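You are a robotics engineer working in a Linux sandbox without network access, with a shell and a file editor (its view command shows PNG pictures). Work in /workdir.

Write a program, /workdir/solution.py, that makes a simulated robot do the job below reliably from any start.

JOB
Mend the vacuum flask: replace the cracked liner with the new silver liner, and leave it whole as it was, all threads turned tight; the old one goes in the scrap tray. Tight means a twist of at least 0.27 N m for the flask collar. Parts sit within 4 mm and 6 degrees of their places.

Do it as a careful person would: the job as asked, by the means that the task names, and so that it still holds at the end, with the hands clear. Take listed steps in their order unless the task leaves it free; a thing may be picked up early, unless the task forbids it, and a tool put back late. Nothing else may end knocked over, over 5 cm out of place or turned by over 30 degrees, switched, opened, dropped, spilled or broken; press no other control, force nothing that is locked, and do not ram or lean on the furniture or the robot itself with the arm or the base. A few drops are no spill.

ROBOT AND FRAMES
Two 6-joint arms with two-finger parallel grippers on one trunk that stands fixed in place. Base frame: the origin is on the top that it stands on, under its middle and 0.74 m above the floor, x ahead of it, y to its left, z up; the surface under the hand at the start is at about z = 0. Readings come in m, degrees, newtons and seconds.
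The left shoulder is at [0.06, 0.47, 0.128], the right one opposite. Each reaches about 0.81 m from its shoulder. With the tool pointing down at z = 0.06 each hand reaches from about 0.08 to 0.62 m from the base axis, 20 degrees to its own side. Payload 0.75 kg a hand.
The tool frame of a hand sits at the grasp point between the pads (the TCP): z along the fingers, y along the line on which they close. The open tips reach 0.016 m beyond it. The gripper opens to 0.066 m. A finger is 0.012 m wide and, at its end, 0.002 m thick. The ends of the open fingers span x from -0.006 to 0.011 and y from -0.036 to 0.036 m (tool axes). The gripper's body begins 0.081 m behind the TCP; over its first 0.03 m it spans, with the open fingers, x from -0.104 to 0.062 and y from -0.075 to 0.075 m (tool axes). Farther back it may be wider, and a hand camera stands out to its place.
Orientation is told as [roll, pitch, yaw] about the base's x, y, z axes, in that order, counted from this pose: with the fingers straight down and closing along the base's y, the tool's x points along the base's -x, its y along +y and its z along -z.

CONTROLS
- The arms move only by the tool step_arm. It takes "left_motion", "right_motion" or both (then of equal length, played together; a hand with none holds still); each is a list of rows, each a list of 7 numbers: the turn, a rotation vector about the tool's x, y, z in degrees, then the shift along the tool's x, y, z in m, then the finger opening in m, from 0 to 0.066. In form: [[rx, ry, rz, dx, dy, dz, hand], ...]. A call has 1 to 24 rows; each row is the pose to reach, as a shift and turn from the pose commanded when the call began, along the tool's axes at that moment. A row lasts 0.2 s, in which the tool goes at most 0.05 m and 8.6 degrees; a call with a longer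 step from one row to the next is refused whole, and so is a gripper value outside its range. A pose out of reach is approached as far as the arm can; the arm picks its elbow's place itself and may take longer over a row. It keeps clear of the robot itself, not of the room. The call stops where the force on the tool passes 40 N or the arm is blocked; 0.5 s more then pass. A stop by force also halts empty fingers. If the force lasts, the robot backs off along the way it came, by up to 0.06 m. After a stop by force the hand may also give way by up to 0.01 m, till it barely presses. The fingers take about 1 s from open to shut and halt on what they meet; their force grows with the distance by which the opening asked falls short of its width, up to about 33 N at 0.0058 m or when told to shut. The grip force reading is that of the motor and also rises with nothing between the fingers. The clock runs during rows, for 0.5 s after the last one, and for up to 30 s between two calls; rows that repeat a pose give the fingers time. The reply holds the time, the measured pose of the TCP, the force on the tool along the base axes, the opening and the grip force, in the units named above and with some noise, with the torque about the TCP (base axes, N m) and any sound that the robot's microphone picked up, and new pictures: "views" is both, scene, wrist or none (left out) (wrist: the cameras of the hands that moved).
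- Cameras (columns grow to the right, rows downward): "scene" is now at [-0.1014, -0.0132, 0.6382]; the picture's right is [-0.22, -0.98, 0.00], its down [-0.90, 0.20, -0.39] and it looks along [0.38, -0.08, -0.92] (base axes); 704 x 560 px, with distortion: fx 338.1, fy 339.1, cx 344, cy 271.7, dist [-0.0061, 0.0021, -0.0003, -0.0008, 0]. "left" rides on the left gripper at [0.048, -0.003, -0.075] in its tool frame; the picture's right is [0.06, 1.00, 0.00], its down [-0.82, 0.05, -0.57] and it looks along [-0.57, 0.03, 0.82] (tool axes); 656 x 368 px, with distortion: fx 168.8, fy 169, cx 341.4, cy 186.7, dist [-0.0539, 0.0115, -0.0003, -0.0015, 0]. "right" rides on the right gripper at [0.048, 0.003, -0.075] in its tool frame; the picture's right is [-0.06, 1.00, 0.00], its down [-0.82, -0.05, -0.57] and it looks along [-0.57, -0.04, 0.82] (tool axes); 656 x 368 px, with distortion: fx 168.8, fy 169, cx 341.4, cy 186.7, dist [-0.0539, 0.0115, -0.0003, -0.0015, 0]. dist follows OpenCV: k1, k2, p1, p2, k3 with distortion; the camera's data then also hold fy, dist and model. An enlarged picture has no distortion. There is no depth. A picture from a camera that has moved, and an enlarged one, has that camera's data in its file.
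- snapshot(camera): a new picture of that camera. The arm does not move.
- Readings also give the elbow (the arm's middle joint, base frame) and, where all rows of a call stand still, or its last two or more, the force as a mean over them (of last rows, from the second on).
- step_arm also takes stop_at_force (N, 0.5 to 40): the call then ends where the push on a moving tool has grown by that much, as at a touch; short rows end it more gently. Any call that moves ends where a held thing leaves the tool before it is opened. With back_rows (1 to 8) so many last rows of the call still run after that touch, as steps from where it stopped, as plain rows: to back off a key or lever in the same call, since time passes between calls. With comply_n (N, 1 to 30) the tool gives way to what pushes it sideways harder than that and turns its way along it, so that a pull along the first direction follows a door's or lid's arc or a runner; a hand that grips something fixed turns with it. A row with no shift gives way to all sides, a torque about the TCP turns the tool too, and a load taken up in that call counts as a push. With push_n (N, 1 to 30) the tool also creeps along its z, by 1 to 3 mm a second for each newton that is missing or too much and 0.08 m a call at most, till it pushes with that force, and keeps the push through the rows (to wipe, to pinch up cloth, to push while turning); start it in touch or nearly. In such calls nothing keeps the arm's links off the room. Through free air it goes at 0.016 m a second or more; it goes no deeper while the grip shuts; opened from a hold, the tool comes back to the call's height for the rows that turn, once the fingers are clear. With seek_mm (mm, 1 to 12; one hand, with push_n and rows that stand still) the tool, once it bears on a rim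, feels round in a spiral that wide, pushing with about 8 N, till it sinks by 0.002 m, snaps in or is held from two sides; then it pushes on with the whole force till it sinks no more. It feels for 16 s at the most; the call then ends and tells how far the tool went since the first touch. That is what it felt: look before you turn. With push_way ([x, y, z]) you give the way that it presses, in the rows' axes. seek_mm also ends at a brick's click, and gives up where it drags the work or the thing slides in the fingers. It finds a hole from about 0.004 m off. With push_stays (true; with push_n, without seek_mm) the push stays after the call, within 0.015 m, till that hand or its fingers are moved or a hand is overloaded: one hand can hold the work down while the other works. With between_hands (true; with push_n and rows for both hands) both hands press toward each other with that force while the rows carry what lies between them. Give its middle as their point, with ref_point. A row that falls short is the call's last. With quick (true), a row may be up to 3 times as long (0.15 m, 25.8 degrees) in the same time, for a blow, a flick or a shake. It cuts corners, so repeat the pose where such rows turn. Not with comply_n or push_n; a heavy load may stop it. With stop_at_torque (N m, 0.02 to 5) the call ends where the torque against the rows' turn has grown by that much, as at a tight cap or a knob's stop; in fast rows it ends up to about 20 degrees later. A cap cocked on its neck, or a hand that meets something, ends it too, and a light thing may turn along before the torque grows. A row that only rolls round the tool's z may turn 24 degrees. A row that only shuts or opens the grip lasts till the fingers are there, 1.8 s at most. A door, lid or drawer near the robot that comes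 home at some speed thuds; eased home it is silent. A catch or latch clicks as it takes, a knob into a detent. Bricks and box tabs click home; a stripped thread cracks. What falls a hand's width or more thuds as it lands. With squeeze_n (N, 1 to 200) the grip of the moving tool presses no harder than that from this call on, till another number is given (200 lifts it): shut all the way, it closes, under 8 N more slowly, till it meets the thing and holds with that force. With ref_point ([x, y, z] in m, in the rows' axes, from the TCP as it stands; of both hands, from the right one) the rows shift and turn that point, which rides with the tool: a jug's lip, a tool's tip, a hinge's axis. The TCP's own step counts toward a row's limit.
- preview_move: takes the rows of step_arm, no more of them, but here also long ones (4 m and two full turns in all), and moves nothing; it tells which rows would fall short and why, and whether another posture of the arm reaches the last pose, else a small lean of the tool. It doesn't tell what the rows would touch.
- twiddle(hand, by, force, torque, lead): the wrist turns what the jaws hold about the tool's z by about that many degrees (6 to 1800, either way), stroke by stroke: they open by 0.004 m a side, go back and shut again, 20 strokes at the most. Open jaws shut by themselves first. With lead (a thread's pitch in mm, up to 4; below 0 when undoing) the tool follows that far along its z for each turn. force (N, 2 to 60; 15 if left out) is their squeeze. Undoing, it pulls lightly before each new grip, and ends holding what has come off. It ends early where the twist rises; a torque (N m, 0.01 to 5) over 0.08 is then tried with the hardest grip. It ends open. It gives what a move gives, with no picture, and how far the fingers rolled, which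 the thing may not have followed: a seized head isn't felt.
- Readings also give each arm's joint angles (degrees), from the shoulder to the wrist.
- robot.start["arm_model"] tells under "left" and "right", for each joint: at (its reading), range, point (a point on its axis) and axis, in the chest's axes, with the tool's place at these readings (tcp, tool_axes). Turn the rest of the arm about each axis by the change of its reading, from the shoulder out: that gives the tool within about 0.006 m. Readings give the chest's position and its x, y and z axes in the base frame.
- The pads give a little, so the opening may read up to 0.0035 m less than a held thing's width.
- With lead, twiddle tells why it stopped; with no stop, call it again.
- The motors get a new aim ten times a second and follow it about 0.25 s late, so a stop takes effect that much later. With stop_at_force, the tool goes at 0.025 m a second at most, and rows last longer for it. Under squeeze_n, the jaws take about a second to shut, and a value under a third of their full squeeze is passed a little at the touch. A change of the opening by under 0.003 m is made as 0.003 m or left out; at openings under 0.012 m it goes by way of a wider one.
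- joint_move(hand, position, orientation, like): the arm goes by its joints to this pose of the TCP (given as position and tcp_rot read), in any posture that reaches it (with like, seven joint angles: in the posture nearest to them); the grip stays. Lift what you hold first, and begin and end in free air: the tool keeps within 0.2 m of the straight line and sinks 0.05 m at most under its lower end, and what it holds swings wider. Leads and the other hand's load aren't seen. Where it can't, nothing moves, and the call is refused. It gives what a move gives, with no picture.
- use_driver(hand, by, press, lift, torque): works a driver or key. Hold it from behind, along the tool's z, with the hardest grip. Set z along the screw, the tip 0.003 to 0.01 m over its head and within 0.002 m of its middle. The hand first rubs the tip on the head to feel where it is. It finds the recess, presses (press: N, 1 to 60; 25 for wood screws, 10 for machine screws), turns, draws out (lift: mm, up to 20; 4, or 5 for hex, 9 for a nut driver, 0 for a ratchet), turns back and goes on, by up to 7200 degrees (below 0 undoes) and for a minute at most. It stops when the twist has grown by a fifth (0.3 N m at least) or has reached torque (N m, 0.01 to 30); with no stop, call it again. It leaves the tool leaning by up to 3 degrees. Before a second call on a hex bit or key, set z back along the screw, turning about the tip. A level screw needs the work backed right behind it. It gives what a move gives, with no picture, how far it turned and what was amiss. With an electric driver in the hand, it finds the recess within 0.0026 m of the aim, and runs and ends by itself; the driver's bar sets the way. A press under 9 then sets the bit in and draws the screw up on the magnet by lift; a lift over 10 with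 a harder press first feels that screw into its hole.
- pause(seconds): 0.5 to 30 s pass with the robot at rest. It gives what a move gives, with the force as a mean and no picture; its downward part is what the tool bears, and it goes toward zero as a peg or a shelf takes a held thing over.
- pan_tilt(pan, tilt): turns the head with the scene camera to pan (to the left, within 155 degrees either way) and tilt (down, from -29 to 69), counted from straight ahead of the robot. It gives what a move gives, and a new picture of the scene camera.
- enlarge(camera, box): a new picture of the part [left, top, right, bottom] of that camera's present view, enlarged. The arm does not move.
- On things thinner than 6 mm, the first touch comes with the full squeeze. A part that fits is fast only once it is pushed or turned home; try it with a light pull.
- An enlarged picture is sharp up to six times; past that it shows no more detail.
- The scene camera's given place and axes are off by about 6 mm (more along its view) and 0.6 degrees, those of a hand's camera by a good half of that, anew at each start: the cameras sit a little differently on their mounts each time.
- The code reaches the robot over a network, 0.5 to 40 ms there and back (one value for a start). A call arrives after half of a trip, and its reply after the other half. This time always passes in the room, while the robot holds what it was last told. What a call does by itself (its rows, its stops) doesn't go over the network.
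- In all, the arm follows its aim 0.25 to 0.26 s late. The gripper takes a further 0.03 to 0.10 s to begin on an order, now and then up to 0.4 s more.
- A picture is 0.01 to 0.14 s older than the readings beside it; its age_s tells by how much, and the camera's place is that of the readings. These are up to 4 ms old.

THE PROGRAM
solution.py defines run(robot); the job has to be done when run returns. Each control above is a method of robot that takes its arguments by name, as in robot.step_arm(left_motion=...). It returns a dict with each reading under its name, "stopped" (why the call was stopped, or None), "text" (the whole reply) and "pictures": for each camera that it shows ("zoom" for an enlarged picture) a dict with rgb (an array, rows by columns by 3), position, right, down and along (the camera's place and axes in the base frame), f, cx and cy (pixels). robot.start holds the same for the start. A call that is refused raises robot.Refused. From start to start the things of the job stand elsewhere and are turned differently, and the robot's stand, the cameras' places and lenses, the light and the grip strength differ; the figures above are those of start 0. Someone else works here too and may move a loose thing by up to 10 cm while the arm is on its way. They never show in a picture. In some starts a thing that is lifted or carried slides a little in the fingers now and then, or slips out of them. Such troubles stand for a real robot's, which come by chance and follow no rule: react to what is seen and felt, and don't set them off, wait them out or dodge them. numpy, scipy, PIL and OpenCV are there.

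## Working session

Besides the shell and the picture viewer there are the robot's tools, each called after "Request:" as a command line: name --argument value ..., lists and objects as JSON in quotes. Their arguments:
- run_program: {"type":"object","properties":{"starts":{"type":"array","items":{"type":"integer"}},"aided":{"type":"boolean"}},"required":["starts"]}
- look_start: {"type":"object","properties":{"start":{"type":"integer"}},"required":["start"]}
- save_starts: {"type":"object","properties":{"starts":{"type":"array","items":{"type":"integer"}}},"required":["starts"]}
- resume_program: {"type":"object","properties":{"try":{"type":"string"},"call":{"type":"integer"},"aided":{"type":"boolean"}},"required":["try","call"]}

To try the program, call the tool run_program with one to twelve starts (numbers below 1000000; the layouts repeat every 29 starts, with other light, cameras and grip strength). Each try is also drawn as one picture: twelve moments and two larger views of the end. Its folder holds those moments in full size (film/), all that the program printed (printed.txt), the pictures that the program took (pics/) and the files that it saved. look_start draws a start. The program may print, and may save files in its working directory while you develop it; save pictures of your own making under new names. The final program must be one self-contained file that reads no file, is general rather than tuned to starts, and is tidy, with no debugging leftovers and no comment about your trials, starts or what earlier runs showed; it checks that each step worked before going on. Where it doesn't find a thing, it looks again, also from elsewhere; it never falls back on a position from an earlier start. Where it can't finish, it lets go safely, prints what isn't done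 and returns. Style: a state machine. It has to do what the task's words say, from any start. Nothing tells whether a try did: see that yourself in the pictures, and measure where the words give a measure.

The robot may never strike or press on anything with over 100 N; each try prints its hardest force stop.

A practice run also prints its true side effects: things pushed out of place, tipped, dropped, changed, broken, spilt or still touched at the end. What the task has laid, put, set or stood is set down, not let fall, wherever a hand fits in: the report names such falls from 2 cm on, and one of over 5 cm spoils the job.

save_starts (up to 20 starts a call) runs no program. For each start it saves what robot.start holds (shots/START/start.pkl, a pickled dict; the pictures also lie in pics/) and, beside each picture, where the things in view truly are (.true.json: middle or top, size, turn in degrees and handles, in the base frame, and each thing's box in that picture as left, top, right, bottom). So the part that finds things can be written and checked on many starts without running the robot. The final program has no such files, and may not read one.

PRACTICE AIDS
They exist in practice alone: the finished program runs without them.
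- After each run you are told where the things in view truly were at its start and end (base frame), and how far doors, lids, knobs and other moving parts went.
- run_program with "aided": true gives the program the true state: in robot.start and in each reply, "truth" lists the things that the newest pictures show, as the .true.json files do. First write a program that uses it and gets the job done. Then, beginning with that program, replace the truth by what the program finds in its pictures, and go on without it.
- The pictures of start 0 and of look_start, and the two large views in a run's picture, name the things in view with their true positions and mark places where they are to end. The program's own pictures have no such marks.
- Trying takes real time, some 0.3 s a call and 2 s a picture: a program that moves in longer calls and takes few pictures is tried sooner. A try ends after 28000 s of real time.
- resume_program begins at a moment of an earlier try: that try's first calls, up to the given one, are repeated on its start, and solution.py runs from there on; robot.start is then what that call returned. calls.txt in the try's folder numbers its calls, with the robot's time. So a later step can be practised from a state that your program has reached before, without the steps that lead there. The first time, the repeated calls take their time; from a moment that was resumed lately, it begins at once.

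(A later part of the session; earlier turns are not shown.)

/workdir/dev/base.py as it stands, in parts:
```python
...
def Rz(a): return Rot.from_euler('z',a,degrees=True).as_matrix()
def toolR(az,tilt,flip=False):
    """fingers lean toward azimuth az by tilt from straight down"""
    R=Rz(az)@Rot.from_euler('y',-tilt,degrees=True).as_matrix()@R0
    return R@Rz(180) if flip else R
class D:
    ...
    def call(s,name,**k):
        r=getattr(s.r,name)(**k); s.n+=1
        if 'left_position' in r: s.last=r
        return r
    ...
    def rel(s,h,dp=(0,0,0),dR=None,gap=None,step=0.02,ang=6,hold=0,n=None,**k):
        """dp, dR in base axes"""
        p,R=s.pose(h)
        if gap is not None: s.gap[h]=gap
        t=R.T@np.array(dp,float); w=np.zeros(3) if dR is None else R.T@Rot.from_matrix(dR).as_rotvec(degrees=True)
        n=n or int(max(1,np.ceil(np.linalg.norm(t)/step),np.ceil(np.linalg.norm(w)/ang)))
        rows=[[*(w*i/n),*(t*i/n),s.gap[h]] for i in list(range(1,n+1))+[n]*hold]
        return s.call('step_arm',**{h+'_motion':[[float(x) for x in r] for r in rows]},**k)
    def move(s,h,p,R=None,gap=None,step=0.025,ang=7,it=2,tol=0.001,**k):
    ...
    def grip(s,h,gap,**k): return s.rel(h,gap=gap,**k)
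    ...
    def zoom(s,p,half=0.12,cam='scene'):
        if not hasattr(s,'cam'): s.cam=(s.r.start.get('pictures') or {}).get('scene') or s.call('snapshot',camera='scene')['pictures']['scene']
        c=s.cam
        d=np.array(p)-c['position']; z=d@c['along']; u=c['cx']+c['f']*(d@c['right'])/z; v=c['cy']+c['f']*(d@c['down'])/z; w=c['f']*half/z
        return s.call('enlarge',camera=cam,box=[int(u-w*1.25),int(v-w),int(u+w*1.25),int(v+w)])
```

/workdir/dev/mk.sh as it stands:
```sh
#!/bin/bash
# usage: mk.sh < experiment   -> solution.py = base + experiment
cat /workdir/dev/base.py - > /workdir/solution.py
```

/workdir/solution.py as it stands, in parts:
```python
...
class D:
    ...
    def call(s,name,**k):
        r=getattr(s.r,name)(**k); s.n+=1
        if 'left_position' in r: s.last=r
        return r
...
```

View /workdir/dev/a.png

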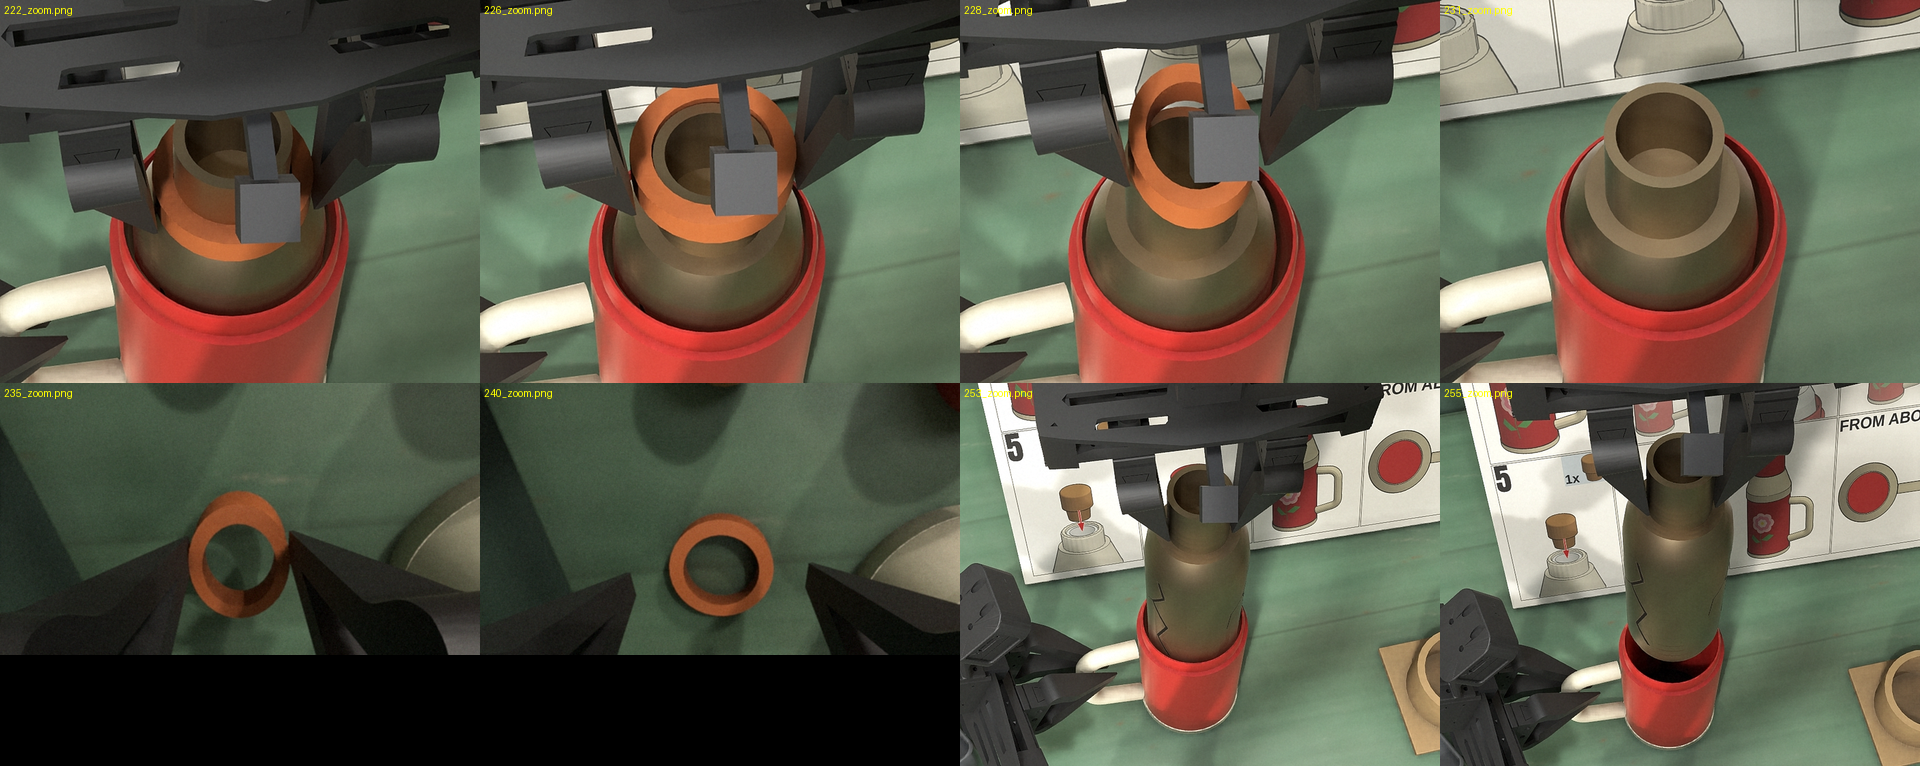

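```bash
cd /workdir
mkdir -p src; cat > src/00_head.py <<'E'
"""Mend a vacuum flask: swap its cracked liner for the new one and build it up again.

One arm (the worker, on the side away from the scrap tray) handles the parts from above;
the other (the steadier) holds the casing by its handle.  The arms' readings are only
roughly true, so every grasp and every fit is aimed by matching the outlines of the round
parts in the pictures.  Lengths are in metres and angles in degrees.
"""
from collections import namedtuple

import cv2
import numpy as np
from scipy import ndimage
from scipy.spatial.transform import Rotation

E
cat > src/10_geometry.py <<'E'

# --------------------------------------------------------------------------------------
# Geometry
# --------------------------------------------------------------------------------------

UP = np.array([0.0, 0.0, 1.0])
FINGERS_DOWN = np.diag([-1.0, 1.0, -1.0])


def norm(v):
    return float(np.linalg.norm(v))


def unit(v):
    v = np.asarray(v, float)
    return v / np.maximum(np.linalg.norm(v, axis=-1, keepdims=True), 1e-12)


def turn(rotvec):
    """Rotation matrix of a rotation vector in degrees."""
    return Rotation.from_rotvec(np.asarray(rotvec, float), degrees=True).as_matrix()


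def rotvec_of(matrix):
    return Rotation.from_matrix(matrix).as_rotvec(degrees=True)


def wrap(angle):
    return (angle + 180.0) % 360.0 - 180.0


def bearing(v):
    return float(np.degrees(np.arctan2(v[1], v[0])))


def heading(angle):
    a = np.radians(angle)
    return np.array([np.cos(a), np.sin(a), 0.0])


def at_height(p, z):
    return np.array([p[0], p[1], z], float)


def angle_between(a, b):
    return float(np.degrees(np.arctan2(norm(np.cross(a, b)), np.dot(a, b))))


def swing(a, b):
    """The shortest rotation that takes direction a to direction b."""
    return turn(unit(np.cross(a, b)) * angle_between(a, b))


def across(v, axis):
    """The part of v that is square to the axis."""
    return v - axis * np.dot(v, axis)


def tool_axes(yaw, lean=0.0):
    """Tool axes with the fingers leaning from straight down toward the bearing yaw."""
    return turn(UP * yaw) @ turn([0, -lean, 0]) @ FINGERS_DOWN


class Pose(namedtuple("Pose", "foot axis")):
    """Place of a round part: the middle of its underside and the way its axis points."""

    def at(self, height):
        return self.foot + self.axis * height

    def raised(self, height):
        return Pose(self.at(height), self.axis)

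    @property
    def tilt(self):
        return angle_between(self.axis, UP)

E
cat > src/20_vision.py <<'E'

# --------------------------------------------------------------------------------------
# Pictures and the outlines of round parts
# --------------------------------------------------------------------------------------

# Colours as (log red/green, log blue/green), and how far they may stray from that.
COLOURS = {
    "red": (1.45, -0.05, 0.60),
    "cream": (0.03, -0.18, 0.17),
    "cork": (0.28, -0.45, 0.22),
    "orange": (0.72, -0.60, 0.33),
    "tarnish": (0.22, -0.38, 0.33),
}


def chroma(rgb):
    logs = np.log(rgb + 4.0)
    return np.stack([logs[..., 0] - logs[..., 1], logs[..., 2] - logs[..., 1]], -1)


class View:
    """A picture together with the camera that took it."""

    def __init__(self, picture, shift=(0.0, 0.0, 0.0)):
        self.rgb = np.asarray(picture["rgb"], np.float32)
        self.height, self.width = self.rgb.shape[:2]
        self.origin = np.asarray(picture["position"], float) + shift
        u, _, vt = np.linalg.svd(np.array([picture[k] for k in ("right", "down", "along")], float))
        self.axes = u @ vt
        self.f = np.array([picture["f"], picture.get("fy", picture["f"])], float)
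        self.centre = np.array([picture["cx"], picture["cy"]], float)
        self.dist = np.asarray(picture.get("dist", np.zeros(5)), float)
        self.cast = np.zeros(2)
        self._blurred = {}

    def depth(self, points):
        return (np.asarray(points) - self.origin) @ self.axes[2]

    def project(self, points):
        c = (np.asarray(points) - self.origin) @ self.axes.T
        z = np.maximum(c[..., 2], 1e-3)
        x, y = c[..., 0] / z, c[..., 1] / z
        k1, k2, p1, p2, k3 = self.dist
        r2 = np.minimum(x * x + y * y, 9.0)
        radial = 1 + r2 * (k1 + r2 * (k2 + r2 * k3))
        xd = x * radial + 2 * p1 * x * y + p2 * (r2 + 2 * x * x)
        yd = y * radial + p1 * (r2 + 2 * y * y) + 2 * p2 * x * y
        return np.stack([xd, yd], -1) * self.f + self.centre

    def rays(self, pixels):
        pixels = np.asarray(pixels, float)
        flat = ((pixels - self.centre) / self.f).reshape(-1, 1, 2)
        flat = cv2.undistortPoints(flat, np.eye(3), self.dist).reshape(pixels.shape)
        return unit(np.concatenate([flat, np.ones(flat.shape[:-1] + (1,))], -1) @ self.axes)

    def on_level(self, pixels, z):
        """Where the pixels' rays meet the level plane at height z."""
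        rays = self.rays(pixels)
        return self.origin + rays * ((z - self.origin[2]) / np.minimum(rays[..., 2:], -1e-3))

    def shows(self, pixels, margin=0.0):
        u, v = pixels[..., 0], pixels[..., 1]
        return (u >= margin) & (v >= margin) & (u <= self.width - 1 - margin) & (v <= self.height - 1 - margin)

    def blurred(self, sigma):
        sigma = round(float(sigma), 1)
        if sigma not in self._blurred:
            self._blurred[sigma] = cv2.GaussianBlur(self.rgb, (0, 0), sigma)
        return self._blurred[sigma]

    def sample(self, pixels, sigma=1.0):
        return sample(self.blurred(sigma), pixels)

    def likeness(self, rgb, colour):
        """How well colours match a named one, from 0 to 1; the black gripper matches none."""
        if colour is None:
            return np.ones(rgb.shape[:-1])
        a, b, spread = COLOURS[colour]
        c = chroma(rgb) - self.cast
        miss = np.hypot(c[..., 0] - a, c[..., 1] - b)
        if colour == "red":
            miss = np.hypot(np.minimum(c[..., 0] - a, 0) * 0.75, (c[..., 1] - b) * 1.3)
        bright = np.clip((rgb.max(-1) - (55 if colour == "cream" else 14)) / 20, 0, 1)
        return bright / (1 + (miss / spread) ** 6)


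def sample(image, pixels):
    """Bilinear look-up of an array of pixel positions of any shape."""
    flat = np.asarray(pixels, np.float32).reshape(-1, 2)
    padded = np.resize(flat, (len(flat) // 1024 + 1, 1024, 2))
    values = cv2.remap(image, padded, None, cv2.INTER_LINEAR, borderMode=cv2.BORDER_REPLICATE)
    return values.reshape((-1,) + image.shape[2:])[:len(flat)].reshape(np.shape(pixels)[:-1] + image.shape[2:])


class Shape:
    """A solid of revolution.

    Each piece is (colour, section), the section being a polygon of (radius, height) corners
    that runs anticlockwise.  A corner with a third number is an edge seen in pictures and
    the number is its weight; the sides of upright walls are found from the view.
    """
    CELL = 0.0004

    def __init__(self, *pieces):
        self.pieces = pieces
        corners = np.array([c[:2] for _, section in pieces for c in section])
        self.radius, self.top = corners.max(0)
        self.bottom = corners[:, 1].min()
        grid = np.zeros((int((self.top - self.bottom) / self.CELL) + 5, int(self.radius / self.CELL) + 5), np.uint8)
        for _, section in pieces:
            polygon = (np.array([c[:2] for c in section]) - [0, self.bottom]) / self.CELL + [0, 2]
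            cv2.fillPoly(grid, [np.round(polygon * 16).astype(np.int32)], 1, shift=4)
        self.solid = cv2.erode(grid, np.ones((3, 3), np.uint8)) > 0

    def raised(self, height):
        return Shape(*[(colour, [(c[0], c[1] + height, *c[2:]) for c in section]) for colour, section in self.pieces])

    def __add__(self, other):
        return Shape(*self.pieces, *other.pieces)

    def hides(self, points, eye):
        """Whether the solid lies between the points and the eye (all in its own frame)."""
        way = unit(eye - points)
        steps = np.concatenate([np.arange(0.001, 0.02, 0.0007), np.arange(0.02, 0.3, 0.0015)])
        trail = points[:, None] + way[:, None] * steps[:, None]
        col = np.round(np.hypot(trail[..., 0], trail[..., 1]) / self.CELL).astype(int)
        row = np.round((trail[..., 2] - self.bottom) / self.CELL).astype(int) + 2
        rows, cols = self.solid.shape
        return self.solid[np.clip(row, 0, rows - 1), np.minimum(col, cols - 1)].any(1)

    def outline(self, eye, spacing):
        """Visible edge points with their tangents, outward ways, weights and colours."""
        found = []
        for colour, section in self.pieces:
            for i, corner in enumerate(section):
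                before, here, after = (np.array(section[(i + k) % len(section)][:2]) for k in (-1, 0, 1))
                if len(corner) > 2:
                    found.append((*self._rim(before, here, after, eye, spacing, corner[2]), colour))
                if after[1] - here[1] > 0.002 and min(here[0], after[0]) > 0:
                    found.append((*self._sides(here, after, eye, spacing), colour))
        points, tangents, outward, weights = (np.concatenate([f[k] for f in found]) for k in range(4))
        colours = np.concatenate([[f[4]] * len(f[0]) for f in found])
        keep = weights > 0
        keep[keep] = ~self.hides(points[keep] + outward[keep] * 0.0004, eye)
        return points[keep], tangents[keep], outward[keep], weights[keep], colours[keep]

    @staticmethod
    def _rim(before, here, after, eye, spacing, weight):
        a = np.linspace(0, 2 * np.pi, max(16, int(2 * np.pi * here[0] / spacing)), endpoint=False)
        radial = np.stack([np.cos(a), np.sin(a), 0 * a], -1)
        points = radial * here[0] + UP * here[1]
        normals = [radial * d[1] - UP * d[0] for d in (unit(here - before), unit(after - here))]
        facing = [np.sum(n * (eye - points), -1) > 0 for n in normals]
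        crease = np.where(facing[0] & facing[1], 0.35, 1.0) * (facing[0] | facing[1])
        return points, np.cross(UP, radial), unit(normals[0] + normals[1]), weight * crease

    @staticmethod
    def _sides(low, high, eye, spacing):
        slope = unit(high - low)
        cosine = (low[0] + (eye[2] - low[1]) * slope[0] / slope[1]) / max(np.hypot(eye[0], eye[1]), 1e-6)
        count = max(1, int(norm(high - low) / spacing)) if abs(cosine) < 0.98 else 0
        a = np.arctan2(eye[1], eye[0]) + np.repeat([-1, 1], count) * np.arccos(np.clip(cosine, -1, 1))
        radial = np.stack([np.cos(a), np.sin(a), 0 * a], -1)
        along = low + (high - low) * (np.tile(np.arange(count), 2)[:, None] + 0.5) / max(count, 1)
        return (radial * along[:, :1] + UP * along[:, 1:], radial * slope[0] + UP * slope[1],
                radial * slope[1] - UP * slope[0], np.ones(len(a)))


Outline = namedtuple("Outline", "points pixels normals weights colours")
Fit = namedtuple("Fit", "pose support scatter spread")


def outline_in(view, shape, pose, blockers=(), spacing=0.002):
    """The outline of a shape as a view would show it, less what other shapes hide."""
    frame = swing(UP, pose.axis)
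    points, tangents, outward, weights, colours = shape.outline((view.origin - pose.foot) @ frame, spacing)
    points, tangents, outward = points @ frame.T + pose.foot, tangents @ frame.T, outward @ frame.T
    pixels = view.project(points)
    along = unit(view.project(points + tangents * 1e-4) - pixels)
    normals = along[:, ::-1] * [1, -1]
    normals *= np.where(np.sum(normals * (view.project(points + outward * 1e-4) - pixels), -1) < 0, -1, 1)[:, None]
    keep = view.shows(pixels, 4) & (view.depth(points) > 0.02)
    for other, place in blockers:
        frame = swing(UP, place.axis)
        keep &= ~other.hides((points - outward * 0.001 - place.foot) @ frame, (view.origin - place.foot) @ frame)
    return Outline(points[keep], pixels[keep], normals[keep], weights[keep], colours[keep])


def edge_strength(view, inner, outer, colours):
    """How much a step from the inner to the outer colour looks like a part's edge."""
    step = np.log(inner + 10.0) - np.log(outer + 10.0)
    grey = step.mean(-1)
    contrast = np.sqrt(grey ** 2 + 2.0 * np.sum((step - grey[..., None]) ** 2, -1))
    strength = contrast / (contrast + 0.2)
    for colour in set(colours):
        rows = colours == colour
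        strength[rows] *= view.likeness(inner[rows], colour)
    return strength


def slide_to_match(view, shape, pose, reach, blockers=()):
    """Shift a pose square to the line of sight, by up to reach, to where its outline matches best."""
    line = outline_in(view, shape, pose, blockers, spacing=shape.radius / 7)
    if len(line.points) < 8:
        return pose
    middle = line.points.mean(0)
    step = max(reach / 22, 0.0007)
    sight = unit(middle - view.origin)
    side = unit(across(view.axes[0], sight))
    grid = np.arange(-reach, reach + step / 2, step)
    shifts = (grid[:, None, None] * side + grid[:, None] * np.cross(sight, side)).reshape(-1, 3)
    pixels = view.project(line.points[:, None] + shifts)
    gap = max(1.5, 0.9 * step * view.f[0] / view.depth(middle))
    inner, outer = (view.sample(pixels + line.normals[:, None] * gap * s, gap / 2) for s in (-1, 1))
    score = line.weights @ (edge_strength(view, inner, outer, line.colours) * view.shows(pixels))
    score *= 1 - 0.15 * np.sum(shifts ** 2, -1) / reach ** 2
    return Pose(pose.foot + shifts[np.argmax(score)], pose.axis)


def find_edges(view, line, span, blur):
    """For each outline point, the offset along its normal to the best edge, and its strength."""
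    offsets = np.arange(-np.ceil(span) - 1, np.ceil(span) + 1.25, 0.5)
    along = line.normals[:, ::-1] * [1, -1]

    def strip(shift):
        pixels = line.pixels[:, None] + line.normals[:, None] * (offsets + shift)[:, None]
        return sum(view.sample(pixels + along[:, None] * s * blur, blur * 0.7) for s in (-1.5, 0, 1.5)) / 3

    slope = np.linalg.norm(strip(-0.75) - strip(0.75), axis=-1)
    peaks = (slope[:, 1:-1] >= slope[:, :-2]) & (slope[:, 1:-1] > slope[:, 2:])
    strength = edge_strength(view, strip(-2.2 * blur), strip(2.2 * blur), line.colours)[:, 1:-1]
    strength *= peaks * slope[:, 1:-1] / np.maximum(ndimage.maximum_filter1d(slope, int(8 * blur) | 1)[:, 1:-1], 1e-6)
    best = np.argmax(strength * np.exp(-0.5 * (offsets[1:-1] / span) ** 2), 1)
    rows = np.arange(len(best))
    left, mid, right = (slope[rows, best + k] for k in range(3))
    nudge = np.clip(0.5 * (left - right) / np.minimum(left - 2 * mid + right, -1e-6), -0.5, 0.5)
    return offsets[best + 1] + 0.5 * nudge, strength[rows, best]


def fit_shape(view, shape, guess, reach=0.0, lean=3.0, rise=0.02, blockers=()):
    """Fit a shape's pose to a picture.

    The guess may be off by reach sideways, by about lean degrees in tilt and by about rise
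    along its axis.  support tells which share of the outline found an edge.
    """
    pose = slide_to_match(view, shape, guess, reach, blockers) if reach else guess
    sides = swing(UP, guess.axis)[:, :2].T
    failed = Fit(guess, 0.0, np.inf, np.full(5, np.inf))
    for window in (0.004, 0.003, 0.002, 0.0015, 0.001, 0.0007, 0.0007):
        line = outline_in(view, shape, pose, blockers, spacing=min(0.002, shape.radius / 14))
        if len(line.points) < 12:
            return failed
        pivot = pose.at(np.mean((line.points - pose.foot) @ pose.axis))
        scale = view.f[0] / view.depth(pivot)
        span = max(window * scale, 1.5)
        offsets, strength = find_edges(view, line, span, max(1.0, 0.00022 * scale))
        moves = [np.broadcast_to(d, line.points.shape) for d in (*sides, guess.axis)]
        moves += [np.cross(d, line.points - pivot) for d in sides]
        slopes = np.stack([np.sum((view.project(line.points + m * 1e-4) - line.pixels) * line.normals, -1) / 1e-4
                           for m in moves], -1)
        prior = np.diag(1 / np.array([0.03, 0.03, rise, np.radians(lean), np.radians(lean)]) ** 2)
        strayed = np.concatenate([np.array([*sides, guess.axis]) @ (pose.foot - guess.foot),
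                                  sides @ np.cross(guess.axis, pose.axis)])
        noise = max(0.0006 * scale, 1.0)
        change = np.zeros(5)
        for limit in (1.5, 1.0, 0.7, 0.5):
            misses = offsets - slopes @ change
            near = np.maximum(1 - (misses / max(limit * span, 1.5)) ** 2, 0) ** 2
            weights = line.weights * strength * near / noise ** 2
            information = slopes.T @ (slopes * weights[:, None]) + prior
            change = np.linalg.solve(information, slopes.T @ (weights * offsets) - prior @ strayed)
        rotation = turn(np.degrees(change[3:] @ sides))
        foot = pivot + rotation @ (pose.foot - pivot) + change[:2] @ sides + change[2] * guess.axis
        pose = Pose(foot, rotation @ pose.axis)
    if weights.sum() <= 0:
        return failed
    support = np.sum(line.weights * (strength > 0.25) * (near > 0.2)) / line.weights.sum()
    scatter = np.sqrt(np.sum(weights * misses ** 2) / weights.sum()) / scale
    return Fit(pose, float(support), float(scatter), np.sqrt(np.diag(np.linalg.inv(information))))

E
cat > src/30_parts.py <<'E'

# --------------------------------------------------------------------------------------
# The flask's parts
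# --------------------------------------------------------------------------------------

def in_mm(colour, *corners):
    return colour, [(c[0] / 1000, c[1] / 1000, *c[2:]) for c in corners]


def liner_shape(colour):
    return Shape(in_mm(colour, (0, 0), (24, 0, 1), (29.5, 3, 1), (32, 10), (32, 118), (30.5, 130), (24.5, 142, 1),
                       (18, 142), (18, 176, 1), (14, 176, 1), (14, 146), (0, 146)))


CASING = Shape(in_mm("cream", (0, 0), (41, 0, 1), (41, 5), (0, 5)),
               in_mm("red", (0, 5), (40, 5), (40, 123, 1), (38, 123), (38, 135, 1), (35.5, 135, 1), (35.5, 12), (0, 12)))
COLLAR = Shape(in_mm("cream", (38.5, 0), (41.5, 0, 1), (41.5, 12, 1), (29, 47, 1), (24.5, 47), (24.5, 67, 1),
                     (19.5, 67, 1), (19.5, 44), (26.5, 44), (38.5, 12)))
CUP = Shape(in_mm("red", (25.5, 0), (29, 0, 1), (29, 46.5, 1), (0, 47), (0, 44), (25.5, 44)))
CORK = Shape(in_mm("cork", (0, 0), (12, 0, 1), (13.5, 17), (17.5, 17, 1), (17.5, 35.5, 1), (0, 36)))
SEAL = Shape(in_mm("orange", (19, 0, 1), (26, 0, 1), (26, 12, 1), (19, 12, 1)))
OLD_LINER = liner_shape("tarnish")
NEW_LINER = liner_shape(None)

E
cat > dev/vt.py <<'E'
import glob,json,pickle,sys,time
exec(''.join(open(f).read() for f in sorted(glob.glob('/workdir/src/*.py'))))
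from PIL import Image
np.set_printoptions(precision=4,suppress=True,linewidth=170)
def load(f):
    f=f if f.startswith('/') else '/workdir/'+f
    p=json.load(open(f[:-4]+'.json')); p['rgb']=np.array(Image.open(f).convert('RGB')); return p
def draw(view,items,sc=2,gain=1.0):
    im=np.clip(cv2.resize(view.rgb,None,fx=sc,fy=sc,interpolation=cv2.INTER_CUBIC)*gain,0,255).astype(np.uint8)
    for k,(shape,pose) in enumerate(items):
        l=outline_in(view,shape,pose,[x for j,x in enumerate(items) if j!=k])
        for p,w in zip(l.pixels,l.weights): cv2.circle(im,tuple(np.round(((p+0.5)*sc-0.5)*16).astype(int)),16,(0,255,255) if w>0.5 else (255,255,0),-1,cv2.LINE_AA,4)
    return im
def sheet(ims,cols,out='/workdir/dev/a.png',w=None):
    if w: ims=[cv2.resize(i,(w,int(i.shape[0]*w/i.shape[1])),interpolation=cv2.INTER_AREA) for i in ims]
    W=max(i.shape[1] for i in ims); rows=[ims[i:i+cols] for i in range(0,len(ims),cols)]; H=[max(i.shape[0] for i in r) for r in rows]
    M=np.zeros((sum(H),W*min(cols,len(ims)),3),np.uint8); y=0
    for r,h in zip(rows,H):
        for j,i in enumerate(r): M[y:y+i.shape[0],j*W:j*W+i.shape[1]]=i
        y+=h
    Image.fromarray(M).save(out)
def fs(f): return f"foot {f.pose.foot*1000} ax {np.degrees(f.pose.axis[:2])} sup {f.support:.2f} sc {f.scatter*1000:.2f} sd {f.spread[:3]*1000} {np.degrees(f.spread[3:])}"
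E
cat > dev/t1.py <<'E'
exec(open('/workdir/dev/vt.py').read())
np.set_printoptions(precision=1)
ims=[]
for f,sh,c in [('runs/003_start0/pics/005_zoom.png',CASING+COLLAR.raised(.123)+CUP.raised(.17),(.133,-.102,0)),
  ('runs/008_start0/pics/074_zoom.png',CASING+COLLAR.raised(.123)+CORK.raised(.172),(.147,-.083,0)),
  ('runs/013_start0/pics/203_zoom.png',CASING+OLD_LINER.raised(.012)+SEAL.raised(.154),(.152,-.081,0)),
  ('runs/014_start0/pics/255_zoom.png',CASING+OLD_LINER.raised(.158),(.152,-.081,0))]:
    v=View(load(f)); t=time.time(); r=fit_shape(v,sh,Pose(np.array(c),UP),reach=0.02,lean=1); print(fs(r),round(time.time()-t,2))
    ims.append(draw(v,[(sh,r.pose)])[:,200:1200])
sheet(ims,2,w=800)
E
python3 dev/t1.py
```

```text
foot [ 135.8 -102.5   -3.2] ax [-0.5 -0.1] sup 0.44 sc 0.14 sd [0.3 0.1 0.8] [0.1 0.1] 0.37
foot [148.5 -80.    3.4] ax [-1.  -1.3] sup 0.47 sc 0.10 sd [0.5 0.2 0.9] [0.1 0.2] 0.31
foot [153.2 -80.2  -2.2] ax [ 0.3 -0.5] sup 0.37 sc 0.13 sd [0.5 0.1 1.1] [0.2 0.4] 0.37
foot [154.2 -80.2  -0.4] ax [-0.7 -0.3] sup 0.49 sc 0.19 sd [0.3 0.1 0.6] [0.  0.1] 0.34
```

View /workdir/dev/a.png

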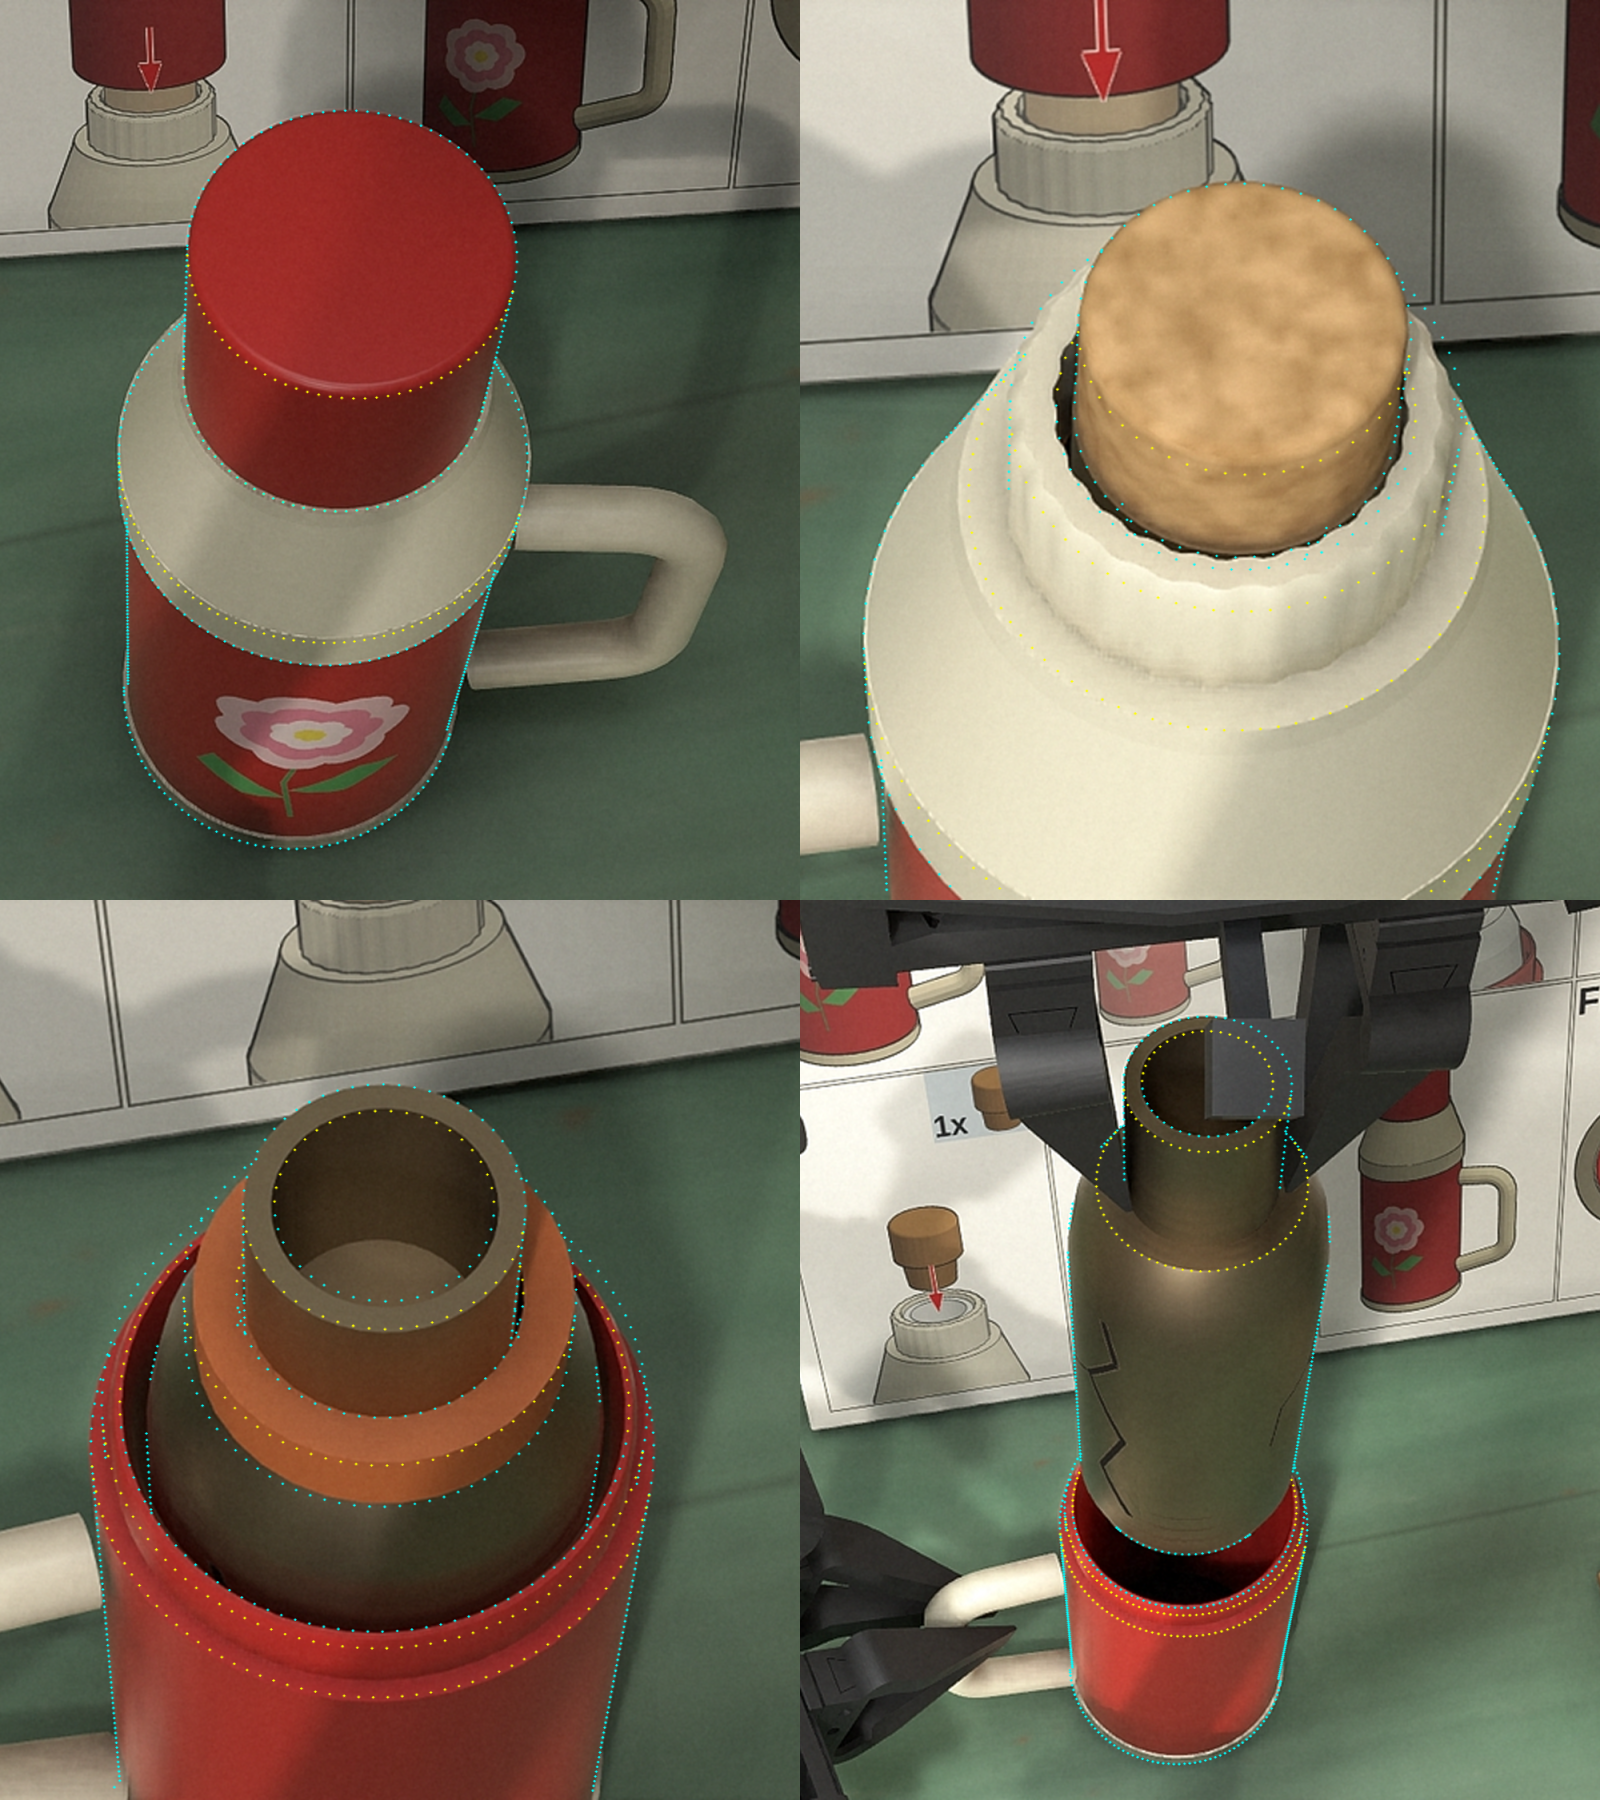

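```bash
cd /workdir; dev/mk.sh <<'E'
def run(robot):
    d=D(robot); h='right'; L='left'; d.gap[h]=min(0.066,robot.start['right_finger_gap']) if robot.start['right_gripper_force']<2 else 0
    d.grip(L,0.066); p,R=d.pose(L); d.rel(L,-R[:,2]*0.05)
    c=np.array([0.15,-0.082,0]); u=Rz(92)@[1,0,0]
    for z in (0.04,0.15,0.21):
        R=toolR(272,55); d.move(L,c+u*0.11+[0,0,max(z,0.05)],R,it=2)
        r=d.call('enlarge',camera=L,box=[241,131,441,243])
        r=d.call('enlarge',camera=L,box=[191,60,491,228])
E
```

```text
(no output)
```

Request:
resume_program --try "runs/008_start0" --call 62

```text
start 0: the program ran to its end; ended at 68 s after 14 calls; force stops 0; side effects: vf cup is still touched; picture: runs/015_start0/film.png
truly, at the start (base frame, m): flask casing middle [0.126, -0.126, 0.068], turned -105.0 degrees; new silver liner middle [0.0, -0.33, 0.088], turned 3.0 degrees; flask collar middle [0.133, -0.102, 0.157], turned -105.0 degrees; flask cup middle [0.133, -0.102, 0.194], turned -105.0 degrees; scrap top [0.128, 0.231, 0.004], turned -60.0 degrees; leaflet middle [0.348, -0.162, 0.133], turned -99.0 degrees; liner holder middle [0.102, -0.3, 0.02], turned -90.0 degrees
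truly, at the end (base frame, m): flask casing middle [0.146, -0.056, 0.068], turned 87.0 degrees; new silver liner middle [0.0, -0.33, 0.088], turned 3.0 degrees; cork middle [0.144, -0.08, 0.19], turned 86.0 degrees; flask collar middle [0.145, -0.081, 0.157], turned 87.0 degrees; flask cup middle [0.206, -0.246, 0.249], turned -48.0 degrees; scrap top [0.128, 0.231, 0.004], turned -60.0 degrees; leaflet middle [0.348, -0.162, 0.133], turned -99.0 degrees; liner holder middle [0.102, -0.3, 0.02], turned -90.0 degrees; scrap tray middle [0.128, 0.231, 0.02], turned -60.0 degrees
```

Request:
resume_program --try "runs/014_start0" --call 211

```text
start 0: the program ran to its end; ended at 330 s after 14 calls; force stops 0; side effects: vf cracked is still touched; picture: runs/016_start0/film.png
truly, at the start (base frame, m): flask casing middle [0.126, -0.126, 0.068], turned -105.0 degrees; new silver liner middle [0.0, -0.33, 0.088], turned 3.0 degrees; flask collar middle [0.133, -0.102, 0.157], turned -105.0 degrees; flask cup middle [0.133, -0.102, 0.194], turned -105.0 degrees; scrap top [0.128, 0.231, 0.004], turned -60.0 degrees; leaflet middle [0.348, -0.162, 0.133], turned -99.0 degrees; liner holder middle [0.102, -0.3, 0.02], turned -90.0 degrees
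truly, at the end (base frame, m): flask casing middle [0.15, -0.055, 0.068], turned 93.0 degrees; new silver liner middle [0.0, -0.33, 0.088], turned 3.0 degrees; rubber seal middle [0.361, -0.582, 0.006], turned 96.0 degrees; cork middle [0.275, -0.573, 0.018], turned 88.0 degrees; flask collar middle [0.384, -0.471, 0.034], turned -13.0 degrees; flask cup middle [0.28, -0.473, 0.024], turned -109.0 degrees; cracked liner middle [0.151, -0.08, 0.247], turned 92.0 degrees; scrap top [0.128, 0.231, 0.004], turned -60.0 degrees; scrap tray middle [0.128, 0.231, 0.02], turned -60.0 degrees; leaflet middle [0.369, -0.173, 0.133], turned -93.0 degrees; liner holder middle [0.102, -0.3, 0.02], turned -90.0 degrees
```

```bash
cd /workdir; ls runs/015_start0/pics/*zoom.png | tail -6; ls runs/016_start0/pics/*zoom.png | tail -6; cat > dev/t2.py <<'E'
exec(open('/workdir/dev/vt.py').read())
np.set_printoptions(precision=1)
ims=[]
A=sorted(glob.glob('/workdir/runs/015_start0/pics/*zoom.png'))[-6:]; B=sorted(glob.glob('/workdir/runs/016_start0/pics/*zoom.png'))[-6:]
S1=CASING+COLLAR.raised(.123)+CORK.raised(.172)
for f,sh,c in [(A[1],S1,(.145,-.081,0)),(A[4],S1,(.145,-.081,0)),(A[5],S1,(.145,-.081,0)),(B[2],CASING+OLD_LINER.raised(.159),(.151,-.081,0)),(B[4],CASING+OLD_LINER.raised(.159),(.151,-.081,0)),(B[3],CASING+OLD_LINER.raised(.159),(.151,-.081,0))]:
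    v=View(load(f)); t=time.time(); r=fit_shape(v,sh,Pose(np.array(c),UP),reach=0.025,lean=4); print(fs(r),round(time.time()-t,2))
    ims.append(draw(v,[(sh,r.pose)],sc=2)[::-1,380:930])
sheet(ims,3)
E
python3 dev/t2.py
```

```text
runs/015_start0/pics/083_zoom.png
runs/015_start0/pics/084_zoom.png
runs/015_start0/pics/088_zoom.png
runs/015_start0/pics/089_zoom.png
runs/015_start0/pics/092_zoom.png
runs/015_start0/pics/093_zoom.png
runs/016_start0/pics/261_zoom.png
runs/016_start0/pics/262_zoom.png
runs/016_start0/pics/265_zoom.png
runs/016_start0/pics/266_zoom.png
runs/016_start0/pics/270_zoom.png
runs/016_start0/pics/271_zoom.png
foot [145.  -87.7  -3.7] ax [-1.3 -2.6] sup 0.51 sc 0.21 sd [0.1 0.6 0.4] [0.7 0.2] 0.18
foot [157.9 -86.    4.3] ax [-2.2 -0.5] sup 0.51 sc 0.14 sd [0.2 1.  0.1] [0.5 0.2] 0.18
foot [157.4 -95.7   3.8] ax [-1.9  1.1] sup 0.66 sc 0.23 sd [0.1 0.2 0.1] [0.3 0.1] 0.24
foot [163.7 -87.9   0.8] ax [-2.6 -0.8] sup 0.49 sc 0.19 sd [0.1 0.7 0.1] [0.1 0.1] 0.25
foot [161.5 -86.8   4.5] ax [-1.5 -1. ] sup 0.70 sc 0.16 sd [0.1 0.6 0.2] [0.2 0.1] 0.15
foot [162.8 -90.4   0.3] ax [-2.3 -0.8] sup 0.63 sc 0.25 sd [0.1 0.4 0.1] [0.1 0.1] 0.28
```

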